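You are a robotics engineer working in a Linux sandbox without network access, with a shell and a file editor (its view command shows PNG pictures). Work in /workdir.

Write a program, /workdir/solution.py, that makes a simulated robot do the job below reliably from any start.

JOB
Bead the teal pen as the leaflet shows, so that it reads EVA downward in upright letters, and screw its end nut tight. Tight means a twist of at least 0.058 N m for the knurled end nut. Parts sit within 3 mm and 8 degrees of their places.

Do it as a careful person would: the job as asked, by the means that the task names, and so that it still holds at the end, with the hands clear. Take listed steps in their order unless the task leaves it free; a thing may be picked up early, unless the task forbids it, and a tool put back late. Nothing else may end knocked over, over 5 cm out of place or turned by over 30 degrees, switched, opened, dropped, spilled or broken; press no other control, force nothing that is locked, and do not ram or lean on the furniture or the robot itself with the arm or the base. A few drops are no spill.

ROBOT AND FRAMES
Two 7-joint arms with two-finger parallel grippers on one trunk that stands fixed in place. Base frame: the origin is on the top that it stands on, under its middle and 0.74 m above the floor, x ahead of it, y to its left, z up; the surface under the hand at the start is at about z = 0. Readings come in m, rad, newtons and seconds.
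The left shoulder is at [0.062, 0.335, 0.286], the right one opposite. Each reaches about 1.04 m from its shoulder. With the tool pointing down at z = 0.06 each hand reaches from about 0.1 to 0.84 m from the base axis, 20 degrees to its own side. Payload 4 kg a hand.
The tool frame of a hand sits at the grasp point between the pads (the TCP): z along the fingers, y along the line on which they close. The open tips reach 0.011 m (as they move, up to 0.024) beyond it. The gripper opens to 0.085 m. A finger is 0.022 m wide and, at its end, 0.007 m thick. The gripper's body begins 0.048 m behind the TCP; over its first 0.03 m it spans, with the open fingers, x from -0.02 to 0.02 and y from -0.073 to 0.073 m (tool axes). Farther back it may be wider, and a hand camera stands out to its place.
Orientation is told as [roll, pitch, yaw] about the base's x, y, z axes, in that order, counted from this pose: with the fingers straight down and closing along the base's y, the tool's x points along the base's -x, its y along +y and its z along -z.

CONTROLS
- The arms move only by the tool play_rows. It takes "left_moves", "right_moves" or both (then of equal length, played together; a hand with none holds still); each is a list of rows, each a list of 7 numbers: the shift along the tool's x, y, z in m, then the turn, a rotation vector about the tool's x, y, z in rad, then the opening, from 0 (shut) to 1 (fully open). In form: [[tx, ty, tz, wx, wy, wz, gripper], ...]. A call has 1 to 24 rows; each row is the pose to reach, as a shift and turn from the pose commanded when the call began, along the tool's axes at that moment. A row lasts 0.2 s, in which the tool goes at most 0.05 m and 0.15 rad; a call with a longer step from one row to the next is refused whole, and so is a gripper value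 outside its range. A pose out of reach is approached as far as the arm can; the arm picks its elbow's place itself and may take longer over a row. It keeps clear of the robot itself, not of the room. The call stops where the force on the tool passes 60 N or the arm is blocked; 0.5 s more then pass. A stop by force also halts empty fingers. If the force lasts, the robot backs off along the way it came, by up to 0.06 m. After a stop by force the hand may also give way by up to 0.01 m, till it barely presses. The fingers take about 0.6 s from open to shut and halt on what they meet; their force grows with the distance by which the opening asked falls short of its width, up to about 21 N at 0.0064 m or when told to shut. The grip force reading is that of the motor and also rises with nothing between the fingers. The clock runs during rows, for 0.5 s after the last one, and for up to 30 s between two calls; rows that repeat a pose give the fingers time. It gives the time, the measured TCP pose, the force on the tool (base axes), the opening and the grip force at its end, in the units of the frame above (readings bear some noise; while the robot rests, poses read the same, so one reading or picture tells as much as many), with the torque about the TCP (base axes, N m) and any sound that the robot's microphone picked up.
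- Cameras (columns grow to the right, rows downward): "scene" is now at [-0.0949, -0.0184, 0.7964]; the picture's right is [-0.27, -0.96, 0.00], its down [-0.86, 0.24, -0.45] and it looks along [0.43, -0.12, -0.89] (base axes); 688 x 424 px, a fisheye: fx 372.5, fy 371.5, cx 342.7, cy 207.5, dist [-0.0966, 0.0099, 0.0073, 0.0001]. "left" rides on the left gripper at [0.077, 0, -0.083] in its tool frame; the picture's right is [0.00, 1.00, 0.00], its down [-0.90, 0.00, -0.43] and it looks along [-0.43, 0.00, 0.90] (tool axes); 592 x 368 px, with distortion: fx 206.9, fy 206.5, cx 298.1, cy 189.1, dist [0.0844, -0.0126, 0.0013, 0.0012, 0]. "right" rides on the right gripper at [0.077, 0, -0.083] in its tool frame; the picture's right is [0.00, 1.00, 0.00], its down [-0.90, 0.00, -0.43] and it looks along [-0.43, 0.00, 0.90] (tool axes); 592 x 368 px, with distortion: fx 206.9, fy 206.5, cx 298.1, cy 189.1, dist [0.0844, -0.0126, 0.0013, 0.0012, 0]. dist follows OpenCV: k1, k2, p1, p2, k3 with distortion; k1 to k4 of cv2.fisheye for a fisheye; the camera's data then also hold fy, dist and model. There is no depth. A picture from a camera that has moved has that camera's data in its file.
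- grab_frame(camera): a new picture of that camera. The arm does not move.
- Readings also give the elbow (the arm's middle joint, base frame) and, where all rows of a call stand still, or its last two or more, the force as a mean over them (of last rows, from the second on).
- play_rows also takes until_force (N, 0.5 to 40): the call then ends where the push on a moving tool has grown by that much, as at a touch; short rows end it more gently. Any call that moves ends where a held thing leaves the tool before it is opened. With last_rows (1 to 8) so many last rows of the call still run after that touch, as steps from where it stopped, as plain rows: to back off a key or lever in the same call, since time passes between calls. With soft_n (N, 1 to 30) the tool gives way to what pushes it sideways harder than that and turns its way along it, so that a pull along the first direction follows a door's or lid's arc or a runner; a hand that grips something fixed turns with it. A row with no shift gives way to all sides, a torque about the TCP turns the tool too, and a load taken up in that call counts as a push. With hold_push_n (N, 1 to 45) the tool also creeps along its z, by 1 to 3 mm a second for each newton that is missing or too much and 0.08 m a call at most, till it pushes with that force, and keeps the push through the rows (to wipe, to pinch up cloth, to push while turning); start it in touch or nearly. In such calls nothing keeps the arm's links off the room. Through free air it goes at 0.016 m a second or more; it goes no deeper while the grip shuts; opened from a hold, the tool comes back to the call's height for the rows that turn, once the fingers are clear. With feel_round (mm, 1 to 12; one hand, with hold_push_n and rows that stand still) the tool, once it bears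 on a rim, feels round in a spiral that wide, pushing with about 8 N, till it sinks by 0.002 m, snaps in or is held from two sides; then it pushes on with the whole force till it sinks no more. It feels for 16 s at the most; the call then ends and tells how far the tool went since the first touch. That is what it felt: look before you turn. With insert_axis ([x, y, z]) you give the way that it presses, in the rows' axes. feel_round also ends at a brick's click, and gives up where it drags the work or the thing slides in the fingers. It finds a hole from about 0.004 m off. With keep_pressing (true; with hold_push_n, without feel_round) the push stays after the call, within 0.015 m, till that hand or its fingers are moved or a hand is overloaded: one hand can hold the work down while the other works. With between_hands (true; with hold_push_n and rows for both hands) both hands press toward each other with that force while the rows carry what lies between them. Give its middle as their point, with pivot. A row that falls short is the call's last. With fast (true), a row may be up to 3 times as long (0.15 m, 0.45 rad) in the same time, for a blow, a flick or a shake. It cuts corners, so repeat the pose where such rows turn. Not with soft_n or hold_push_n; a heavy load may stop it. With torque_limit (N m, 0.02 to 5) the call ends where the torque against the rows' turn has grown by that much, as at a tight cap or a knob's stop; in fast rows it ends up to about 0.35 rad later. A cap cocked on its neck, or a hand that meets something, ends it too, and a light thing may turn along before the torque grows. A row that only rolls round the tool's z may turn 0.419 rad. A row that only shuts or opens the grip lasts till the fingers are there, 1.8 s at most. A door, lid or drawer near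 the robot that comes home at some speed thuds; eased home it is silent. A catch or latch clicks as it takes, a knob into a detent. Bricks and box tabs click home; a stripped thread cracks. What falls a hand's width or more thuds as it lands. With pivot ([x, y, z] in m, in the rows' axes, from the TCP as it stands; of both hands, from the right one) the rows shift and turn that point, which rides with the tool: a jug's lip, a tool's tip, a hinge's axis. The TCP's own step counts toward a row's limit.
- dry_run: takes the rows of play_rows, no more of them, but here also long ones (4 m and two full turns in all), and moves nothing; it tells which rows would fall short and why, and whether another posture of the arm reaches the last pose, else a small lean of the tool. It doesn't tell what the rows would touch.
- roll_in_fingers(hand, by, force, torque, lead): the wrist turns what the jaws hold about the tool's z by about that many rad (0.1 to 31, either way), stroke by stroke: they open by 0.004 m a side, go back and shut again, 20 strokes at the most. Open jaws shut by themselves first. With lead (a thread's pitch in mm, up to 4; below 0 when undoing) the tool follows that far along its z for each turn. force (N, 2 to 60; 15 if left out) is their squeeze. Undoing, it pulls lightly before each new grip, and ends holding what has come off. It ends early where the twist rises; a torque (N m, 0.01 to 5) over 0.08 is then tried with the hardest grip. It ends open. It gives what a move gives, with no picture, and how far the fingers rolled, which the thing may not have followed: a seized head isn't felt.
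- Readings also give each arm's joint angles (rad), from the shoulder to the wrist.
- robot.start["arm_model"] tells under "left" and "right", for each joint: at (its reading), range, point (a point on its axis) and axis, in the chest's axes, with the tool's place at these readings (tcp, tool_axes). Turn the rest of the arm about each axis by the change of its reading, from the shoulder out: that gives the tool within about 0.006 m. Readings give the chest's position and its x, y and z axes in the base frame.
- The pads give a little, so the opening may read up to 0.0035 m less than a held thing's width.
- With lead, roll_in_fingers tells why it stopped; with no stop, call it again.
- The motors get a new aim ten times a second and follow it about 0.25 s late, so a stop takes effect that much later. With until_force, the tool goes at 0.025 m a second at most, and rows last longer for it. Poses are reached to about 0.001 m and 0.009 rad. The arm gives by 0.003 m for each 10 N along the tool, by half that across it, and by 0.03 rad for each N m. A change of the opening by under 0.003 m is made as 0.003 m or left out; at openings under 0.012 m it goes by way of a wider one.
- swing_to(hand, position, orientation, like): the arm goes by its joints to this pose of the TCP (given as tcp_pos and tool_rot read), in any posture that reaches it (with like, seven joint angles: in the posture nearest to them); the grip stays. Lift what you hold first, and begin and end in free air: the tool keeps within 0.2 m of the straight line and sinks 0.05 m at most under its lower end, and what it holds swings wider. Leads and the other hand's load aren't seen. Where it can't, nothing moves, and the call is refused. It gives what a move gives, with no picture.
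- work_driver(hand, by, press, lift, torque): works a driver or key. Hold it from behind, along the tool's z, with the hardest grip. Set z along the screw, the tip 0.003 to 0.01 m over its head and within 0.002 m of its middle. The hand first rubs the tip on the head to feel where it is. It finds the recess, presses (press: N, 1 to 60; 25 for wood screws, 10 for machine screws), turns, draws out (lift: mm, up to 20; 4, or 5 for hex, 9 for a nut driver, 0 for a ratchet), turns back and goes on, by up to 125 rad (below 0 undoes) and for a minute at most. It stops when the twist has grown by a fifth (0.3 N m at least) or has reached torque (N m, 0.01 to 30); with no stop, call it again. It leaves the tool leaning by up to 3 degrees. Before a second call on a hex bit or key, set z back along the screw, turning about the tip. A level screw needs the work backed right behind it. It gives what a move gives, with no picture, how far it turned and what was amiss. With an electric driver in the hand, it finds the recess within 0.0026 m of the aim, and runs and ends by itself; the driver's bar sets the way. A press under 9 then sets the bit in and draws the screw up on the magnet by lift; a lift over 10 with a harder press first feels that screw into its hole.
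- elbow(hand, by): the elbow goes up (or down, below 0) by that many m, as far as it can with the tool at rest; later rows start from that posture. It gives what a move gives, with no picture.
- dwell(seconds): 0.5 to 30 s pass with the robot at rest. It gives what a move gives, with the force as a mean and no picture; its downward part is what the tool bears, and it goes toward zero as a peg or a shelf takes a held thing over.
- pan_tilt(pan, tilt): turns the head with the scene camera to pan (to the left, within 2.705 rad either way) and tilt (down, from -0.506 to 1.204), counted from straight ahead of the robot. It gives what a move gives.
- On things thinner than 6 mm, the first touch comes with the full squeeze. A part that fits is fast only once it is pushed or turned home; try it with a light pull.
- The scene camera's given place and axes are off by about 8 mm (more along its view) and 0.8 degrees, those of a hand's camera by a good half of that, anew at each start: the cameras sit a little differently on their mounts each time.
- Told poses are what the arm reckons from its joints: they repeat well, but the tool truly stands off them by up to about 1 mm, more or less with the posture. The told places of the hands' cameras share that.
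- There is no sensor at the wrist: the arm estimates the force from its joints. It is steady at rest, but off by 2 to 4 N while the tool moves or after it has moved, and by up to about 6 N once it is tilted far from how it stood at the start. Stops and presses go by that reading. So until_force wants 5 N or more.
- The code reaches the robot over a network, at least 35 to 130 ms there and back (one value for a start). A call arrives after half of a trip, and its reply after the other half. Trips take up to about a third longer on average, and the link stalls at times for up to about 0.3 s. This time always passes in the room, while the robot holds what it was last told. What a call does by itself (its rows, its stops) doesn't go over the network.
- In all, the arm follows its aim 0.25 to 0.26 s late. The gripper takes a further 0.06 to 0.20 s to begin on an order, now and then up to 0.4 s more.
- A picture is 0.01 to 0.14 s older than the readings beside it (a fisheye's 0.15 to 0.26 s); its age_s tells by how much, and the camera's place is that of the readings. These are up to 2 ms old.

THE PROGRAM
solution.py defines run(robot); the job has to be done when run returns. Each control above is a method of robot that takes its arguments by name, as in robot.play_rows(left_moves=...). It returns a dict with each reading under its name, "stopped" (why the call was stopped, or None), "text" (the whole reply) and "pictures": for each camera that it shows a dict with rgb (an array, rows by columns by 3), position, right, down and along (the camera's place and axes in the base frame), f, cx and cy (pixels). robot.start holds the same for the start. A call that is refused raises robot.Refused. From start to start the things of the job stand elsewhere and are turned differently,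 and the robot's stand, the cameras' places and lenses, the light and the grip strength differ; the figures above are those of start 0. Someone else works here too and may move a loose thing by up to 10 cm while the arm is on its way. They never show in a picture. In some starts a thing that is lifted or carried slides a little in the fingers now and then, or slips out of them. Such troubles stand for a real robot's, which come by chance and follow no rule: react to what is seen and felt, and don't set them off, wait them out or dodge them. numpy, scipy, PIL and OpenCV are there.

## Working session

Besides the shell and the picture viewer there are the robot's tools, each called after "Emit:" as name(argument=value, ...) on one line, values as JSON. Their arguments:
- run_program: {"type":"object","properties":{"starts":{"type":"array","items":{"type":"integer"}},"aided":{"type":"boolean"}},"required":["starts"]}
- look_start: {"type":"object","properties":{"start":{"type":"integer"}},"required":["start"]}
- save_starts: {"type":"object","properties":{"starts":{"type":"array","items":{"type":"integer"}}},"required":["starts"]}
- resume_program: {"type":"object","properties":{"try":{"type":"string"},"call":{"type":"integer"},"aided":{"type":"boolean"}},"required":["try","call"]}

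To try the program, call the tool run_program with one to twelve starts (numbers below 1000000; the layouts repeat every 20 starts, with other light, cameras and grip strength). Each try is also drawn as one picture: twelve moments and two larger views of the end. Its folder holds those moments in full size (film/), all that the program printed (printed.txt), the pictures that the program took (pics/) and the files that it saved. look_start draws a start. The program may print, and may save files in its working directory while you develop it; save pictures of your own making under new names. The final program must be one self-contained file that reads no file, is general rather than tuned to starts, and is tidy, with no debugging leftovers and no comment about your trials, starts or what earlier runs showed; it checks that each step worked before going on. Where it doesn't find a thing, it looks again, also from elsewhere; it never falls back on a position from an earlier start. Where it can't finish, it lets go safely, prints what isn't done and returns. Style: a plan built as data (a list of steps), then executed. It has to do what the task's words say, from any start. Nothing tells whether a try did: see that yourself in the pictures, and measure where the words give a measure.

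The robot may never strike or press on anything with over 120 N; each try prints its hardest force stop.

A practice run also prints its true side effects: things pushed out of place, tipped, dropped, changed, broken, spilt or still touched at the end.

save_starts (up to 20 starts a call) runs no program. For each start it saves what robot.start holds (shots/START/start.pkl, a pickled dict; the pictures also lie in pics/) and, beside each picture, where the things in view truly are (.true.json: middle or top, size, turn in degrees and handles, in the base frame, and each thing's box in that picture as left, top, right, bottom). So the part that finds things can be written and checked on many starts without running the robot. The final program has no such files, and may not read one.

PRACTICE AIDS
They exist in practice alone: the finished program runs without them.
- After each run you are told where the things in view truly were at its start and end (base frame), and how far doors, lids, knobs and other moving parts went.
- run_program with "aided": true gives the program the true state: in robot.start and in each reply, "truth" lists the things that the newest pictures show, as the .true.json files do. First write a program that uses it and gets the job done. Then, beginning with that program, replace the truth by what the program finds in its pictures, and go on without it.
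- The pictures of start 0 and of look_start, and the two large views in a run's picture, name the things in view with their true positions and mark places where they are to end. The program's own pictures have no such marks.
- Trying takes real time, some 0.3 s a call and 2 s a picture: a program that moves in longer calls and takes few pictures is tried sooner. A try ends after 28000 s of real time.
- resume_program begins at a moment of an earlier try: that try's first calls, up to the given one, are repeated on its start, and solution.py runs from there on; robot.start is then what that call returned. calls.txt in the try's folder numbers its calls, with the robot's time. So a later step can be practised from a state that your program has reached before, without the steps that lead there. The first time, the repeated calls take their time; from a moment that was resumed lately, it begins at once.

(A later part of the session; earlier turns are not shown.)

```bash
cd /workdir; cat src/a_head.py src/b_vision.py src/c_hand.py
```

```text
"""Bead the teal pen (A, V, E, focal bead) and screw its end nut tight.

The right hand looks, picks and threads; the left hand keeps the pen from
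spinning while the nut is screwed on. Lengths are in metres, in the base frame.
"""
from collections import namedtuple
from itertools import product

import cv2
import numpy as np
from scipy.ndimage import distance_transform_edt
from scipy.optimize import least_squares, linear_sum_assignment, minimize
from scipy.spatial import ConvexHull
from scipy.spatial.transform import Rotation

# The kit.
FELT_Z = 0.012
FELT_HALF = np.array([0.146, 0.336])
BOARD_HALF = FELT_HALF + 0.005
BLOCK_HALF = np.array([0.025, 0.030, 0.021])
BLOCK_TOP = FELT_Z + 2 * BLOCK_HALF[2]
COLLAR_TOP, COLLAR_RADIUS = 0.100, 0.0065
ROD_TOP, ROD_RADIUS = 0.172, 0.0015
HOLE_RADIUS, STACK_RADIUS = 0.002, 0.011
PEN_LEAN = 0.058

UP = np.array([0.0, 0.0, 1.0])
QUARTER = np.pi / 2


# ------------------------------------------------------------------ geometry

def turn(vector):
    return Rotation.from_rotvec(vector).as_matrix()


def turn_vector(matrix):
    return Rotation.from_matrix(matrix).as_rotvec()


def about_z(angle):
    c, s = np.cos(angle), np.sin(angle)
    return np.array([[c, -s, 0], [s, c, 0], [0, 0, 1]])


def leaning(heading, lean):
    """Axes whose z leans by this angle toward this heading."""
    return about_z(heading) @ turn([0, lean, 0])


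def heading_of(vector):
    return float(np.arctan2(vector[1], vector[0]))


def settled(axis):
    """The axes in which a part comes to rest when it is let go with this axis for its up."""
    return leaning(heading_of(axis), QUARTER * round(np.arccos(np.clip(axis[2], -1, 1)) / QUARTER))


def yaw_of(axes):
    return float(np.arctan2(-axes[0, 1], axes[1, 1]))


def lean_of(axes):
    return float(np.arccos(np.clip(axes[2, 2], -1, 1)))


def unit(vector):
    return np.asarray(vector, float) / np.linalg.norm(vector)


def wrap(angle, period=2 * np.pi):
    return (angle + period / 2) % period - period / 2


def at_height(point, z):
    return np.array([point[0], point[1], z])


def apart(a, b):
    """Distance of two points as seen from above."""
    return float(np.hypot(a[0] - b[0], a[1] - b[1]))


def floor_under(centre):
    """Height of what a loose part rests on: the felt, or the block or the table if it fell there."""
    return BLOCK_TOP if centre[2] > BLOCK_TOP else FELT_Z if centre[2] > FELT_Z else 0.0


def ring(radius, z, count=24):
    a = np.arange(count) * 2 * np.pi / count
    return np.column_stack([radius * np.cos(a), radius * np.sin(a), np.full(count, z)])


def box_corners(low, high):
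    return np.array(np.meshgrid(*zip(low, high))).reshape(3, -1).T


def lathe(profile_mm):
    return np.vstack([ring(radius, z) for radius, z in profile_mm]) / 1000


def rounded_cube(half, corner):
    ball = np.vstack([ring(np.cos(a), np.sin(a), 16) for a in np.radians([-90, -45, 0, 45, 90])])
    return np.vstack([c + corner * ball[(ball * c > -1e-9).all(1)]
                      for c in box_corners([corner - half] * 3, [half - corner] * 3)])


# Convex hull, half height, width between the pads, symmetry about the axis, weight of the hole in a fit.
Shape = namedtuple('Shape', 'name points half width period holed')
CUBE = Shape('cube', rounded_cube(0.008, 0.0016), 0.008, 0.016, QUARTER, 0.2)
BEAD = Shape('bead', lathe([(np.sqrt(10.25 ** 2 - z * z), z) for z in np.linspace(-9, 9, 13)]), 0.009, 0.020, 0, 0.2)
NUT = Shape('nut', lathe([(6.8, -7.5), (6.8, 3.2), (6.2, 4.9), (4.7, 6.3), (2.5, 7.2), (0.1, 7.5)]),
            0.0075, 0.0137, 0, 0)
BLOCK = Shape('block', box_corners(-BLOCK_HALF, BLOCK_HALF), BLOCK_HALF[2], 0.05, np.pi, 0)

# Redness, yellowness and brightness against the felt, as logarithms of ratios.
Part = namedtuple('Part', 'shape colour letter', defaults=[None])
PARTS = {
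    'yellow A cube': Part(CUBE, np.array([0.11, 0.51, 0.50]), 'A'),
    'pink V cube': Part(CUBE, np.array([0.28, -0.08, 0.54]), 'V'),
    'white E cube': Part(CUBE, np.array([0.01, 0.03, 0.70]), 'E'),
    'green spare cube': Part(CUBE, np.array([-0.26, 0.19, 0.39])),
    'blue spare cube': Part(CUBE, np.array([-0.23, -0.18, 0.43])),
    'purple bead': Part(BEAD, np.array([0.35, -0.51, 0.03])),
    'end nut': Part(NUT, np.array([0.16, 0.47, 0.02])),
}

# The letters as strokes (x0, y0, x1, y1), in mm from the middle of a face.
LETTERS = {
    'A': [(-3.3, -4.2, 0, 4.0), (0, 4.0, 3.3, -4.2), (-2.2, -1.6, 2.2, -1.6)],
    'V': [(-3.1, 4.0, 0, -4.2), (0, -4.2, 3.1, 4.0)],
    'E': [(-1.9, -3.8, -1.9, 3.6), (-1.9, 3.6, 2.2, 3.6), (-1.9, 0, 2.0, 0), (-1.9, -3.8, 2.2, -3.8)],
}


class Setback(Exception):
    """A step did not work out; it can be tried again."""


# -------------------------------------------------------------------- camera

CAMERA_PLACE = np.array([0.0766, 0, -0.0825])
CAMERA_AXES = Rotation.from_matrix([[0, -0.9026, -0.4305], [1, 0, 0], [0, -0.4305, 0.9026]]).as_matrix()


class View:
    """A picture from a hand camera, with the pose of that hand."""

    def __init__(self, picture, opening, mount):
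        self.rgb = picture['rgb'].astype(np.float32)
        self.opening = opening
        self.lens = np.array([[picture['f'], 0, picture['cx']], [0, picture['fy'], picture['cy']], [0, 0, 1]])
        self.dist = np.array(picture['dist'], float)
        axes = np.column_stack([picture[key] for key in ('right', 'down', 'along')])
        self.told_axes = Rotation.from_matrix(axes).as_matrix()
        self.told_place = np.array(picture['position'], float)
        self.tool_axes = self.told_axes @ CAMERA_AXES.T
        self.tool_place = self.told_place - self.tool_axes @ CAMERA_PLACE
        self.set_mount(mount)

    def set_mount(self, mount):
        """The mount is the camera's shift and turn from its told pose."""
        self.place = self.told_place + self.told_axes @ mount[:3]
        self.axes = self.told_axes @ turn(mount[3:])

    def project(self, points):
        c = (points - self.place) @ self.axes
        depth = np.maximum(c[..., 2], 1e-4)
        x, y = c[..., 0] / depth, c[..., 1] / depth
        k1, k2, p1, p2, k3 = self.dist
        r2 = np.minimum(x * x + y * y, 4.0)
        gain = 1 + r2 * (k1 + r2 * (k2 + r2 * k3))
        u = x * gain + 2 * p1 * x * y + p2 * (r2 + 2 * x * x)
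        v = y * gain + p1 * (r2 + 2 * y * y) + 2 * p2 * x * y
        return np.stack([u, v], -1) * np.diag(self.lens)[:2] + self.lens[:2, 2]

    def ray(self, pixel):
        x, y = cv2.undistortPointsIter(np.reshape(pixel, (1, 1, 2)).astype(float), self.lens, self.dist,
                                       None, None, (3, 30, 1e-9)).ravel()
        return unit(self.axes @ [x, y, 1])

    def on_plane(self, pixel, point, normal=UP):
        ray = self.ray(pixel)
        return self.place + ray * ((point - self.place) @ normal) / (ray @ normal)

    def sample(self, points, image=None):
        """The picture's values at a grid of points; NaN outside of it."""
        uv = self.project(points).astype(np.float32)
        return cv2.remap(self.rgb if image is None else image, uv[..., 0], uv[..., 1], cv2.INTER_LINEAR,
                         borderValue=(np.nan,) * 3)

    def covered(self, solids):
        """Mask of the pixels that show any of these convex solids."""
        mask = np.zeros(self.rgb.shape[:2], np.uint8)
        for points in solids:
            uv = np.clip(self.project(points[(points - self.place) @ self.axes[:, 2] > 0.005]), -2000, 2000)
            if len(uv) > 2:
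                cv2.fillConvexPoly(mask, cv2.convexHull(np.round(uv * 8).astype(np.int32)), 1, shift=3)
        return mask > 0


def triangulate(lines):
    """The point nearest to these lines, each given by two points."""
    across = [np.eye(3) - np.outer(unit(b - a), unit(b - a)) for a, b in lines]
    return np.linalg.solve(sum(across), sum(m @ a for m, (a, _) in zip(across, lines)))


def calibrate(sightings):
    """The mount under which sightings (landmark, view, pixel, height) from several poses agree."""
    marks = np.array([s[0] for s in sightings])
    views = {id(s[1]): s[1] for s in sightings}.values()
    spread = np.array([0.004] * 3 + [0.008] * 3)

    def misfit(x):
        for view in views:
            view.set_mount(x * spread)
        places = np.array([view.on_plane(pixel, z * UP)[:2] for _, view, pixel, z in sightings])
        for mark in set(marks):
            places[marks == mark] -= places[marks == mark].mean(0)
        return np.r_[places.ravel() / 0.0003, x / 2]

    best = least_squares(misfit, np.zeros(6), loss='soft_l1', diff_step=None)
    return best.x * spread, 0.0003 * np.median(np.abs(misfit(best.x)[:-6]))


# ----------------------------------------------------------- fitting outlines

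def outline(uv, count):
    """Evenly spaced points on the convex hull of these pixels, and their outward normals."""
    hull = cv2.convexHull(uv.astype(np.float32))[:, 0].astype(float)
    hull = np.vstack([hull, hull[:1]])
    along = np.r_[0, np.cumsum(np.hypot(*np.diff(hull, axis=0).T))]
    steps = along[np.argmin(hull[:, 1] + 1e-3 * hull[:, 0])] + np.arange(count) * along[-1] / count

    def at(t):
        return np.column_stack([np.interp(t % along[-1], along, hull[:, i]) for i in (0, 1)])

    edge = at(steps + 0.5) - at(steps - 0.5)
    return at(steps), np.column_stack([edge[:, 1], -edge[:, 0]]) / np.hypot(*edge.T)[:, None]


class Edges:
    """Gradients of brightness and colour round a pixel, relative to the local brightness."""
    ZOOM = 3

    def __init__(self, view, pixel, reach, brightness=0.5):
        reach = int(min(reach, 150))
        self.corner = np.round(pixel) - reach
        patch = cv2.getRectSubPix(view.rgb, (2 * reach + 1,) * 2, tuple(np.round(pixel)))
        patch = cv2.resize(patch, None, fx=self.ZOOM, fy=self.ZOOM, interpolation=cv2.INTER_CUBIC)
        patch = cv2.GaussianBlur(patch, (0, 0), 0.5 * self.ZOOM)
        tint = np.median(patch.reshape(-1, 3), 0) + 1
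        patch *= tint.mean() / tint
        grey = patch.mean(2, keepdims=True)
        values = np.dstack([brightness * grey, patch - grey])
        level = (cv2.GaussianBlur(grey, (0, 0), 3 * self.ZOOM)[..., None] + 15) * 0.02 / self.ZOOM
        self.gradients = [np.gradient(values, axis=axis) / level for axis in (1, 0)]

    def across(self, uv, normals):
        q = ((uv - self.corner + 0.5) * self.ZOOM - 0.5).astype(np.float32).reshape(-1, len(normals), 2)
        du, dv = (cv2.remap(g, q[..., 0], q[..., 1], cv2.INTER_LINEAR) for g in self.gradients)
        return du * normals[:, :1] + dv * normals[:, 1:]

    def strength(self, uv, normals):
        return np.log1p(np.linalg.norm(self.across(uv, normals), axis=-1)).mean(1)


def outline_score(view, edges, shape, centre, axes, shifts=np.zeros((1, 2))):
    """How well the picture's edges follow the shape in this pose, for each shift in pixels."""
    uv, normals = outline(view.project(centre + shape.points @ axes.T), 48)
    score = edges.strength(uv + shifts[:, None], normals)
    if shape.holed:
        uv, normals = outline(view.project(centre + ring(HOLE_RADIUS, shape.half, 12) @ axes.T), 12)
        score += shape.holed * np.log1p(np.maximum(edges.across(uv + shifts[:, None], normals)[..., 0], 0)).mean(1)
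    return score


def polish(cost, size):
    """Minimum of the cost near zero; its arguments count in about pixels."""
    simplex = np.vstack([np.zeros(size), 0.5 * np.eye(size)]) - 0.12
    best = minimize(cost, np.zeros(size), method='Nelder-Mead',
                    options=dict(initial_simplex=simplex, xatol=0.03, fatol=1e-3, maxfev=40 * size))
    return best.x, best.fun


Fit = namedtuple('Fit', 'centre axes score')


def fit_shape(view, shape, centre, reach, poses, normal=UP, free_turn=True):
    """Slide the shape in the plane through `centre`, in each of the poses, onto the picture's edges."""
    pixel = view.project(centre)
    scale = np.linalg.norm(view.project(centre + 0.001 * view.axes[:, 0]) - pixel) / 0.001
    size = np.abs(view.project(centre + shape.points) - pixel).max()
    edges = Edges(view, pixel, 1.4 * size + reach * scale + 4)
    steps = np.linspace(-reach * scale, reach * scale, int(min(reach * scale / 0.35 + 2, 41)))
    shifts = np.stack(np.meshgrid(steps, steps), -1).reshape(-1, 2)
    scores = np.array([outline_score(view, edges, shape, centre, axes, shifts) for axes in poses])
    i, j = np.unravel_index(scores.argmax(), scores.shape)
    centre = view.on_plane(pixel + shifts[j], centre, normal)
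    plane = np.linalg.svd(normal[None])[2][1:] / scale

    def pose(x):
        return centre + x[:2] @ plane, turn(normal * x[2:].sum() * 0.001 / shape.half) @ poses[i]

    x, cost = polish(lambda x: -outline_score(view, edges, shape, *pose(x))[0], 3 if free_turn else 2)
    return Fit(*pose(x), -cost)


def fit_upright(view, shape, place, reach, foot=None):
    """Fit a shape that stands near this place, on what is under it or at the height `foot`."""
    centre = at_height(place, (floor_under(place) if foot is None else foot) + shape.half)
    poses = [about_z(a) for a in np.arange(0, shape.period + 1e-6, 0.001 / shape.half)]
    return fit_shape(view, shape, centre, reach, poses, free_turn=shape.period > 0)


# ----------------------------------------------------- the gripper as solids

TIP = 0.024
WRIST = 0.31
FULL_OPENING = 0.085


def hand_solids(opening):
    """Convex pieces of the gripper in its tool frame: pads and finger links, then body, plug and cameras."""
    gap = opening / 2
    tip = TIP - 0.013 * np.clip((opening - 0.03) / 0.055, 0, 1) ** 2

    def piece(*levels):
        return np.vstack([box_corners([-x, inner, z], [x, outer, z]) for z, x, inner, outer in levels])

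    finger = [piece((tip, 0.011, gap, gap + 0.007), (tip - 0.006, 0.011, gap, gap + 0.013),
                    (tip - 0.038, 0.011, gap, gap + 0.013)),
              piece((tip - 0.036, 0.016, gap, gap + 0.014), (tip - 0.043, 0.018, gap, gap + 0.032),
                    (-0.066, 0.02, 0.005, max(0.067, gap + 0.031)), (-0.09, 0.02, 0.005, 0.062))]
    body = [piece((-0.048, 0.02, -0.02, 0.02), (-0.078, 0.02, -0.03, 0.03)),
            np.vstack([ring(0.022, -0.065, 12), ring(0.04, -0.095, 12), ring(0.045, -0.36, 12)]),
            box_corners([-0.058, -0.018, -0.122], [-0.02, 0.018, -0.08]),
            box_corners([0.065, -0.016, -0.14], [0.102, 0.016, -0.078]),
            box_corners([0.02, -0.048, -0.18], [0.078, 0.048, -0.138]),
            box_corners([0.02, -0.016, -0.14], [0.07, 0.016, -0.09])]
    return finger + [solid * [1, -1, 1] for solid in finger] + body
```

```bash
cd /workdir; cat src/g_job.py
```

```text
# ------------------------------------------------------------------- the job

HOVER_Z = ROD_TOP + 0.002
SWING_Z = 0.36
LEFT_PARK, RIGHT_READY = np.array([0.38, 0.55, SWING_Z]), np.array([0.36, -0.1, SWING_Z])
LEFT_POSTURE = [-0.2, 1.1, -0.4, 2.0, 1.2, -1.1, 0.3]
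RIGHT_POSTURE = [0.3, 0.3, -0.4, 1.5, 0.1, 1.4, 2.3]
LEFT_YAW, LEFT_TILT = QUARTER, np.radians(83)
PARK_YAW, PARK_TILT = 2.2, 1.0
BARREL_Z, BARREL_WIDTH = 0.078, 0.0115
NUT_DEPTH = 0.018
PITCH = 0.0007
TIGHT = 0.058

# Poses of the right hand that show the board: x and y from the pen, height, yaw.
SURVEY_POSES = [(0.02, 0.10, 0.23, 0.0), (0.0, -0.10, 0.23, -1.6), (-0.02, 0.0, 0.23, -3.1), (0.02, -0.10, 0.23, 0.0)]
SEARCH_POSES = [(0.02, 0.0, 0.27, 0.0), (-0.02, 0.0, 0.25, -3.1), (0.0, -0.16, 0.23, -0.4), (0.0, 0.16, 0.23, 0.1),
                (-0.08, 0.0, 0.25, 0.0)]
ROUND_POSES = [(0.0, 0.06, 0.225, 0.0), (0.0, -0.06, 0.225, 0.0), (0.0, -0.06, 0.225, -3.1), (0.0, 0.06, 0.225, -3.1)]
BLOCK_POSES = [(0.36, -0.02, 0.28), (0.30, -0.15, 0.30), (0.30, 0.12, 0.30), (0.40, 0.0, 0.34)]

# Offsets at which to feel for the rod when the first aim lands on its end.
FEEL_ROUND = [np.zeros(3)] + list(ring(0.0016, 0, 6)[[0, 3, 1, 4, 2, 5]])


class Job:
    def __init__(self, robot):
        self.robot = robot
        self.left, self.right = Arm(robot, 'left'), Arm(robot, 'right')
        self.board = None
        self.loose = list(PARTS)
        self.parts = {}
        self.clutter = []
        self.tried = []
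        self.held = None
        self.rod = None
        self.midline = 0.0
        self.slack = np.zeros(3)
        self.on_rod = False
        self.at_nut = False
        self.left_near = False
        self.barrel_held = False
        self.offered = set()

    @property
    def pace(self):
        """Length of a row; parts are carried slowly, so that one that slips does not roll far."""
        return 0.018 if self.held else 0.04

    def ready_arms(self):
        """Park the left hand on its side and give the right wrist room to turn."""
        self.left.move(LEFT_PARK)
        self.left.swing(LEFT_PARK, PARK_YAW, PARK_TILT, LEFT_POSTURE)
        self.unwind_right()

    def unwind_right(self):
        self.right.rise(SWING_Z)
        self.right.swing(RIGHT_READY, 0.0, 0.0, RIGHT_POSTURE)

    # -- looking

    def look_from(self, x, y, z, yaw):
        right, yaw = self.right, self.board.yaw + yaw
        right.rise(step=self.pace)
        right.move(right.above(self.board.to_base([x, y, 0]), yaw, 0.0, z), yaw, 0.0, step=self.pace)
        return right.look()

    def survey(self):
        """Find the board and the parts, and learn how the right camera sits on its mount."""
        right = self.right
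        right.mount = np.zeros(6)
        for place in BLOCK_POSES:
            right.move(place, 0.0, 0.0)
            views = [right.look()]
            block = find_block(views[0])
            if block:
                break
        else:
            raise Setback('the pen in its block was not found')
        self.board = Board(block.centre, wrap(yaw_of(block.axes), np.pi))
        views += [self.look_from(*pose) for pose in SURVEY_POSES]
        blocks = [fit_upright(view, BLOCK, block.centre, 0.02, FELT_Z) for view in views]
        sightings = [('block', view, view.project(fit.centre), fit.centre[2]) for view, fit in zip(views, blocks)]
        calibrate(sightings)
        self.place_board(blocks, sightings)
        found, _ = identify(views, self.board, self.loose, {})
        for name, group in found.items():
            fits = [(seen.view, seen.fits[PARTS[name].shape.name]) for seen in group]
            sightings += [(name, view, view.project(fit.centre), fit.centre[2]) for view, fit in fits]
        right.mount, scatter = calibrate(sightings)
        log('mount', right.mount * 1000, 'scatter', scatter * 1000, [(n[:2], len(g)) for n, g in found.items()])  #D
        if scatter > 0.0006:
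            raise Setback('the pictures of the board do not agree')
        self.place_board(blocks, sightings)
        self.take_stock(views)

    def place_board(self, blocks, sightings):
        centres = [view.on_plane(pixel, z * UP) for mark, view, pixel, z in sightings if mark == 'block']
        self.board = Board(np.median(centres, 0), np.median([wrap(yaw_of(fit.axes), np.pi) for fit in blocks]))
        self.rod = at_height(self.board.centre, ROD_TOP)

    def follow_board(self, view):
        """Keep up with the board if it was moved."""
        fit = fit_upright(view, BLOCK, self.board.centre, 0.006, FELT_Z)
        log('block', fit.score, (fit.centre - self.board.centre)[:2] * 1000)  #D
        if fit.score < 1.45:
            fit = find_block(view)
        if fit and apart(fit.centre, self.board.centre) > 0.004:
            self.board.place(fit.centre, wrap(yaw_of(fit.axes), np.pi))
            self.rod = at_height(fit.centre, ROD_TOP)

    def take_stock(self, views):
        """Note where the loose parts lie; gives the names of those that the views show."""
        found, places = identify(views, self.board, self.loose, self.parts)
        for name, group in found.items():
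            fit = max((seen.fits[PARTS[name].shape.name] for seen in group), key=lambda fit: fit.score)
            before = self.parts.get(name, fit)
            still_lies = lies(before.axes) and apart(before.centre, fit.centre) < 0.012
            self.parts[name] = fit._replace(axes=before.axes) if still_lies else fit
        self.clutter = places
        log('stock', ' '.join(f'{n[:2]}{min(s.costs[n] for s in g):.0f}' for n, g in found.items()), len(places))  #D
        return found.keys()

    def others(self, name):
        """Places of all that lies on the felt besides this part."""
        places = [self.parts[other].centre for other in self.loose if other != name and other in self.parts]
        known = places + [self.parts[name].centre]
        return places + [place for place in self.clutter if all(apart(place, other) > 0.01 for other in known)]

    def locate(self, name):
        views = []
        for pose in SEARCH_POSES:
            views.append(self.look_from(*pose))
            self.follow_board(views[-1])
            if name in self.take_stock(views[-1:]):
                return
        views += [self.look_from(*pose) for pose in ROUND_POSES]
        fit = find_astray(views, self.board, PARTS[name])
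        if not fit:
            raise Setback(f'the {name} was not found')
        self.parts[name] = fit

    def look_closely(self, name):
        """Fit the part again from where the hand is, and read which way up it lies."""
        part, before = PARTS[name], self.parts[name]
        view = self.right.look()
        hidden = hidden_pixels(view, self.board)
        fit = fit_resting(view, part, before, hidden)
        misfit = colour_misfit(part, *colour_of(view, self.board, part.shape, fit, hidden))
        log('close', fit.score, 'misfit', misfit, 'moved', (fit.centre - before.centre)[:2] * 1000, np.degrees([yaw_of(fit.axes), lean_of(fit.axes)]))  #D
        if fit.score < 1.6 or misfit > 22 or apart(fit.centre, before.centre) > 0.0055:
            raise Setback(f'the {name} is no longer where it was seen')
        self.parts[name] = fit
        return view, fit

    # -- picking up and setting down

    def room_round(self, name):
        return Room(self.board, self.others(name), self.left.shoulder, floor_under(self.parts[name].centre))

    def go_over(self, room, options):
        """Go to just above the best of these rated poses to which the way is free and in reach."""
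        right = self.right
        right.rise(step=self.pace)
        for _, place, grasp in options[:60]:
            way = right.way_down(place, grasp.yaw, grasp.tilt)
            if all(room.clearance(p[:3], grasp) > 0.0015 for p in np.linspace(*way[-3:-1], 8)) and right.reaches(way):
                break
        else:
            raise Setback('there is no room for the hand')
        if not self.held:
            right.opening = grasp.opening
        for pose in way[:-1]:
            right.move(pose[:3], *pose[3:], step=self.pace)
        return place, grasp

    def look_across(self, name):
        """Look at a part from the side that its grasp will not show."""
        room = self.room_round(name)
        options = rate_grasps(self.right, room, PARTS[name].shape, self.parts[name])
        if options and options[0].grasp.square:
            across = [option for option in options if abs(wrap(option.grasp.yaw - options[0].grasp.yaw, np.pi)) > 1.2]
            self.go_over(room, across or options)
            self.look_closely(name)

    def get_round(self, name):
        """Bring the open fingers round a part; None if a close look shows that it needs another grasp."""
        right, shape, fit = self.right, PARTS[name].shape, self.parts[name]
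        room = self.room_round(name)
        tried = [yaw for centre, yaw in self.tried if apart(centre, fit.centre) < 0.008]
        _, grasp = self.go_over(room, rate_grasps(right, room, shape, fit, tried))
        self.tried.append((fit.centre, grasp.yaw))
        log('grasp', name, np.array(grasp), fit.centre)  #D
        for _ in range(3):
            _, closer = self.look_closely(name)
            turned = turned_by(shape, fit, closer)
            if turned is None:
                return None
            grasp = grasp._replace(yaw=grasp.yaw + turned)
            fit, place = closer, grasp_place(closer.centre, grasp)
            if room.clearance(place, grasp) < 0.0005:
                return None
            right.move(backed(place, grasp.yaw, grasp.tilt, 0.02), grasp.yaw, grasp.tilt, step=0.01)
            if right.touch(place):
                raise Setback(f'the fingers met something on the way to the {name}')
            view, closer = self.look_closely(name)
            if turned_by(shape, fit, closer) is None:
                return None
            offset = (closer.centre - view.tool_place) @ view.tool_axes
            error = offset - (fit.centre - place) @ hand_axes(grasp.yaw, grasp.tilt)
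            log('at', error * 1000)  #D
            if np.abs(error).max() < 0.002:
                return Held(name, offset * [1, 0, 1], closer.axes[:, 2] @ view.tool_axes, grasp)
            right.move(backed(place, grasp.yaw, grasp.tilt, 0.025))
        return None

    def pick(self, name):
        right, shape = self.right, PARTS[name].shape
        if self.held:
            self.set_down()
        self.locate(name)
        if shape is NUT:
            self.look_across(name)
        for _ in range(6):
            held = self.get_round(name)
            if held:
                break
        else:
            del self.parts[name]
            raise Setback(f'the fingers did not get round the {name}')
        right.grip(0.0)
        log('shut', right.width, right.read('force'))  #D
        if not shape.width - 0.004 < right.width < shape.width + 0.007:
            right.grip(held.grasp.opening)
            raise Setback(f'the fingers missed the {name}')
        self.tried = []
        square = held.grasp.square and abs(right.width - shape.width) < 0.0013
        self.held = held._replace(grasp=held.grasp._replace(square=square))
        right.rise(step=self.pace)

    def set_down(self):
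        """Put the held part on a free spot of the felt."""
        right, held = self.right, self.held
        room = Room(self.board, self.others(held.name) + [self.parts[held.name].centre], self.left.shoulder, FELT_Z)
        place, grasp = self.go_over(room, rate_releases(right, room, held))
        log('set down', place, np.array(grasp))  #D
        right.move(place + 0.012 * UP, step=0.01)
        right.touch(place - 0.001 * UP, step=0.002)
        self.let_go()
        axes = hand_axes(grasp.yaw, grasp.tilt)
        self.parts[held.name] = Fit(place + axes @ held.offset, settled(axes @ held.axis), 0.0)
        right.rise()

    def let_go(self):
        self.right.grip(self.held.grasp.opening)
        self.held, self.on_rod = None, False

    def fetch(self, name):
        """Take a part upright and squarely; one that has fallen or lies in a tight spot is put right first."""
        for _ in range(8):
            self.pick(name)
            if self.held.grasp.square:
                return
            self.set_down()
        raise Setback(f'the {name} could not be taken squarely')

    def held_offset(self, view):
        """Where the held part's middle is in the tool frame; it may have slid a little along the fingers."""
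        name, offset = self.held[:2]
        shape = PARTS[name].shape
        if self.right.width < shape.width - 0.003:
            raise Setback(f'the {name} slipped out of the fingers')
        fit = fit_shape(view, shape._replace(holed=4 * shape.holed), view.tool_place + view.tool_axes @ offset, 0.004,
                        [view.tool_axes @ FINGERS_DOWN], normal=view.tool_axes[:, 0], free_turn=False)
        seen = (fit.centre - view.tool_place) @ view.tool_axes
        log('held', fit.score, (seen - offset) * 1000, self.right.width)  #D
        if fit.score < 1.6 + 5 * shape.holed or abs(seen[2] - offset[2]) > 0.0035:
            raise Setback(f'the {name} slid in the fingers')
        if shape.holed:
            self.midline = np.clip(seen[1], -0.001, 0.001)
        return np.array([offset[0], self.midline, seen[2]])

    # -- threading

    def measure_rod(self, side=0.06):
        """Find the rod's tip from both sides; the pen sits loosely and leans anew after each touch."""
        board = self.board
        views = [self.look_from(0, y, CARRY_Z, 0) for y in (-side, side)]
        if not self.barrel_held:
            self.follow_board(views[1])
        bare = ROD_TOP - board.stack_top
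        if bare > 0.01:
            tip, score = find_rod(views, board, self.rod, min(0.025, bare - 0.002))
        else:
            fits = [fit_upright(view, BEAD, self.rod, 0.005, board.stack_top - 2 * BEAD.half) for view in views]
            tip, score = at_height(np.mean([fit.centre for fit in fits], 0), ROD_TOP), min(fit.score for fit in fits)
        log('rod', score, (tip - board.centre)[:2] * 1000)  #D
        if score < 1.2:
            raise Setback('the rod was not found')
        self.rod = tip
        slid = self.held.offset - self.held_offset(views[1])
        self.slack = self.right.place - views[1].tool_place + views[1].tool_axes @ slid

    def hover(self, target, yaw):
        """Bring the held part's hole over a point. Small moves stick, so each aim starts from higher up."""
        right, half = self.right, PARTS[self.held.name].shape.half
        goal = at_height(target, HOVER_Z + half)
        place = goal - hand_axes(yaw) @ self.held.offset + self.slack
        for gain in (1.0, 0.7, 0.6, 0.6):
            right.move(place + 0.012 * UP, yaw, 0.0, share=0)
            right.move(place, step=0.004, share=0)
            view = right.look()
            error = view.tool_place + view.tool_axes @ self.held_offset(view) - goal
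            log('hover', error * 1000)  #D
            if np.hypot(*error[:2]) < 0.0005:
                break
            place = place - gain * error
        return right.place[2] - error[2] - HOVER_Z

    def onto_rod(self, yaw, depth):
        """Lower the held part until the rod is `depth` into it; gives the TCP's height over its foot."""
        right = self.right
        for side in (0.06, 0.045):
            self.measure_rod(side)
            self.offered.add(self.held.name)
            for offset in FEEL_ROUND:
                height = self.hover(self.rod + offset, yaw)
                right.touch(right.aim - 0.012 * UP, step=0.002)
                sunk = ROD_TOP - (right.place[2] - height)
                log('sunk', sunk * 1000, bool(right.reply['stopped']), right.read('force'))  #D
                if sunk > depth:
                    self.on_rod = True
                    return height
                right.move(right.aim + 0.012 * UP)
        raise Setback(f'the {self.held.name} did not go onto the rod')

    def on_pen(self, name, foot):
        """The middle of this part if it sits on the pen at about the height `foot`, else None."""
        part, z = PARTS[name], foot + PARTS[name].shape.half
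        views = [self.look_from(0, y, CARRY_Z, 0) for y in (0.06, -0.06)]
        fits = [fit_upright(view, part.shape, self.rod, 0.006, foot) for view in views]
        nothing = np.zeros(views[0].rgb.shape[:2], bool)
        misfit = min(colour_misfit(part, *colour_of(view, self.board, part.shape, fit, nothing))
                     for view, fit in zip(views, fits))
        centre = triangulate([(view.place, fit.centre) for view, fit in zip(views, fits)])
        log('on pen', name[:2], [fit.score for fit in fits], (centre - at_height(self.rod, z)) * 1000, misfit, [np.degrees(wrap(yaw_of(fit.axes), QUARTER)) for fit in fits])  #D
        play = 0.0015 + PEN_LEAN * (z - FELT_Z - BLOCK.half)
        there = apart(centre, self.board.centre) < play and abs(centre[2] - z) < 0.005
        return centre if there and min(fit.score for fit in fits) > 1.5 and misfit < 14 else None

    def seated(self, name):
        return self.on_pen(name, self.board.stack_top) is not None

    def thread(self, name):
        right, board, shape = self.right, self.board, PARTS[name].shape
        if name not in self.offered or not self.seated(name):
            self.fetch(name)
            height = self.onto_rod(board.yaw, 0.007)
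            right.touch(at_height(right.aim, max(board.stack_top + height - 0.002, ROD_TOP - 0.046)), step=0.005)
            log('seat', (right.place[2] - height - board.stack_top) * 1000, bool(right.reply['stopped']), right.read('force'))  #D
            self.let_go()
            if not self.seated(name):
                raise Setback(f'the {name} is not on the pen')
        board.stack_top += 2 * shape.half
        self.loose.remove(name)

    # -- the left hand

    def left_round_pen(self, z):
        """Bring the open left fingers round the pen from the side."""
        left, board = self.left, self.board
        left.opening = 0.04
        if not self.left_near:
            self.right.move(board.to_base([0, -0.06, CARRY_Z]), board.yaw, 0.0, step=self.pace)
            left.swing(board.to_base([0, 0.25, 0.26]), board.yaw + LEFT_YAW, LEFT_TILT, LEFT_POSTURE)
            self.left_near = True
            left.move(board.to_base([0, 0.06, z + 0.007]), step=0.025)
        log('left', left.read('joint angles'), left.read('elbow'))  #D
        if left.touch(board.to_base([0, 0.002, z])):
            raise Setback('the left hand met something on the way to the pen')

    def hold_barrel(self):
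        """Take the barrel, so that the pen cannot spin."""
        if not self.barrel_held:
            self.left_round_pen(BARREL_Z)
            self.left.grip(0.0, soft_n=3)
            log('left', self.left.place - self.board.centre, self.left.read('force'), self.left.read('wrist_torque'), self.left.width)  #D
            self.left.look()  #D
            if abs(self.left.width - BARREL_WIDTH) > 0.003:
                raise Setback('the left hand missed the barrel')
            self.barrel_held = True

    def withdraw_left(self):
        left = self.left
        if self.left_near:
            left.grip(0.04)
            self.barrel_held = False
            left.move(self.board.to_base([0, 0.06, left.aim[2] + 0.007]), step=0.015)
            left.move(self.board.to_base([0, 0.25, 0.26]), step=0.025)
            self.left_near = False
        if apart(left.aim, LEFT_PARK) > 0.02:
            left.move(LEFT_PARK, PARK_YAW, PARK_TILT)

    def square_letters(self):
        """Pinch the cubes two at a time, which turns their faces into line."""
        left = self.left
        for z in COLLAR_TOP + 2 * CUBE.half * np.array([1, 2]):
            for _ in range(6):
                left.grip(0.04)
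                self.barrel_held = False
                self.left_round_pen(z)
                left.grip(0.0, soft_n=3)
                log('square', left.width, left.place - self.board.centre, left.read('force'))  #D
                if abs(left.width - CUBE.width) < 0.001:
                    break
            else:
                raise Setback('the cubes did not turn into line')
        self.withdraw_left()

    # -- the nut

    def roll(self, angle, step, **guards):
        """Turn the right hand about its own axis, clockwise as seen from above."""
        turns = np.linspace(0, angle, int(np.ceil(abs(angle) / step)) + 1)[1:]
        return self.right.play([np.array([0, 0, 0, 0, 0, a]) for a in turns], -angle, **guards)

    def round_nut(self):
        """Bring the open right fingers round the nut on the rod; False if it is not there."""
        right, board = self.right, self.board
        if self.at_nut:
            return True
        if self.on_pen('end nut', board.stack_top + 0.002) is None:
            return False
        self.hold_barrel()
        centre = self.on_pen('end nut', board.stack_top + 0.002)
        if centre is None:
            return False
        place = centre + NUT_DEPTH * UP
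        right.opening = NUT.width + 0.018
        right.move(at_height(place, CARRY_Z), board.yaw, 0.0)
        if right.touch(place):
            raise Setback('the fingers met something on the way to the nut')
        self.at_nut = True
        return True

    def start_nut(self):
        """Set the nut on the rod and turn it in until a light pull does not lift it off."""
        right = self.right
        if 'end nut' in self.offered and self.round_nut():
            right.grip(0.0)
        else:
            self.fetch('end nut')
            self.hold_barrel()
            self.onto_rod(self.board.yaw, 0.0012)
            self.at_nut = True
        for _ in range(2):
            stopped = self.roll(2.4, 0.2, hold_push_n=5)
            log('turn', right.place, right.read('force'), right.read('joint angles')[6], stopped)  #D
        start = right.place
        right.travel(start + 0.006 * UP, step=0.001, share=0, until_force=10)
        rose = right.place[2] - start[2]
        log('pull', rose * 1000, right.read('force'), bool(right.reply['stopped']))  #D
        right.touch(start, step=0.001)
        if rose > 0.003 or right.width < NUT.width - 0.003:
            raise Setback('the nut did not catch the thread')
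        right.grip(NUT.width + 0.018)
        self.held, self.on_rod = None, False
        self.roll(-2.4, 0.4)
        log('free', right.place - start)  #D

    def screw(self, angle, force, torque):
        """Roll the nut in the fingers; True if its twist reached this torque."""
        right = self.right
        if not self.round_nut():
            raise Setback('the nut is not on the pen')
        # The hand creeps down from stroke to stroke; its fingertips must stay clear of the focal bead.
        lowest = self.board.stack_top + TIP + 0.004
        if right.place[2] < lowest - 0.0005:
            right.move(at_height(right.aim, lowest), share=0)
        wrist = right.read('joint angles')[6]
        right.reply = self.robot.roll_in_fingers(hand='right', by=angle, force=force, torque=torque, lead=PITCH * 1000)
        right.follow(right.read('joint angles')[6] - wrist, 1)
        log('roll', right.place, right.reply['stopped'], right.reply.get('fingers rolled'), right.read('joint angles')[6])  #D
        self.left.look()  #D
        return 'rose to the torque asked' in (right.reply['stopped'] or '')

    def run_nut_down(self):
        if not any(self.screw(8, 15, 0.8 * TIGHT) for _ in range(7)):
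            raise Setback('the nut does not come home')

    def tighten_nut(self):
        if not any(self.screw(0.8, 30, 1.38 * TIGHT) for _ in range(8)):
            raise Setback('the nut does not come tight')
        self.leave_nut()

    def leave_nut(self):
        if self.at_nut:
            self.right.grip(NUT.width + 0.018)
            self.held, self.on_rod, self.at_nut = None, False, False
        self.right.rise()

    def inspect(self):
        centre = self.on_pen('end nut', self.board.stack_top)
        if centre is None or centre[2] > self.board.stack_top + NUT.half + 0.002:
            raise Setback('the nut does not sit on the focal bead')

    def clear_hands(self):
        """Let go safely: a part that is on the rod stays there, any other is put on the felt."""
        if self.held and (self.on_rod or self.right.width < 0.006):
            self.let_go()
        self.leave_nut()
        self.withdraw_left()
        if np.abs(self.right.read('joint angles') - RIGHT_POSTURE)[:5].max() > 1.7:
            self.unwind_right()
        if self.held:
            self.set_down()

    def stand_back(self):
        self.clear_hands()
        self.right.move(RIGHT_READY, 0.0, 0.0)


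PLAN = [
    ('get the arms ready', Job.ready_arms, ()),
    ('find the pen and the parts', Job.survey, ()),
    ('thread the A', Job.thread, ('yellow A cube',)),
    ('thread the V', Job.thread, ('pink V cube',)),
    ('thread the E', Job.thread, ('white E cube',)),
    ('thread the focal bead', Job.thread, ('purple bead',)),
    ('start the end nut', Job.start_nut, ()),
    ('run the nut down', Job.run_nut_down, ()),
    ('tighten the nut', Job.tighten_nut, ()),
    ('line up the letters', Job.square_letters, ()),
    ('inspect the pen', Job.inspect, ()),
    ('take the hands clear', Job.stand_back, ()),
]
TRIES = 15


def attempt(job, what, step, arguments=()):
    try:
        step(job, *arguments)
    except (Setback, job.robot.Refused, ValueError, cv2.error) as setback:
        print(f'{what}: {setback}')
        return False
    return True


def carry_out(job, entry):
    """Try a step of the plan until it works, with the hands cleared after each setback."""
    for _ in range(TRIES):
        if attempt(job, *entry):
            return True
        for _ in range(3):
            if attempt(job, 'clear the hands', Job.clear_hands):
                break
    return False


def run(robot):
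    job = Job(robot)
    for index, entry in enumerate(PLAN):
        if not carry_out(job, entry):
            print('Not done:', ', '.join(what for what, *_ in PLAN[index:]))
            return
    print('Done.')
```

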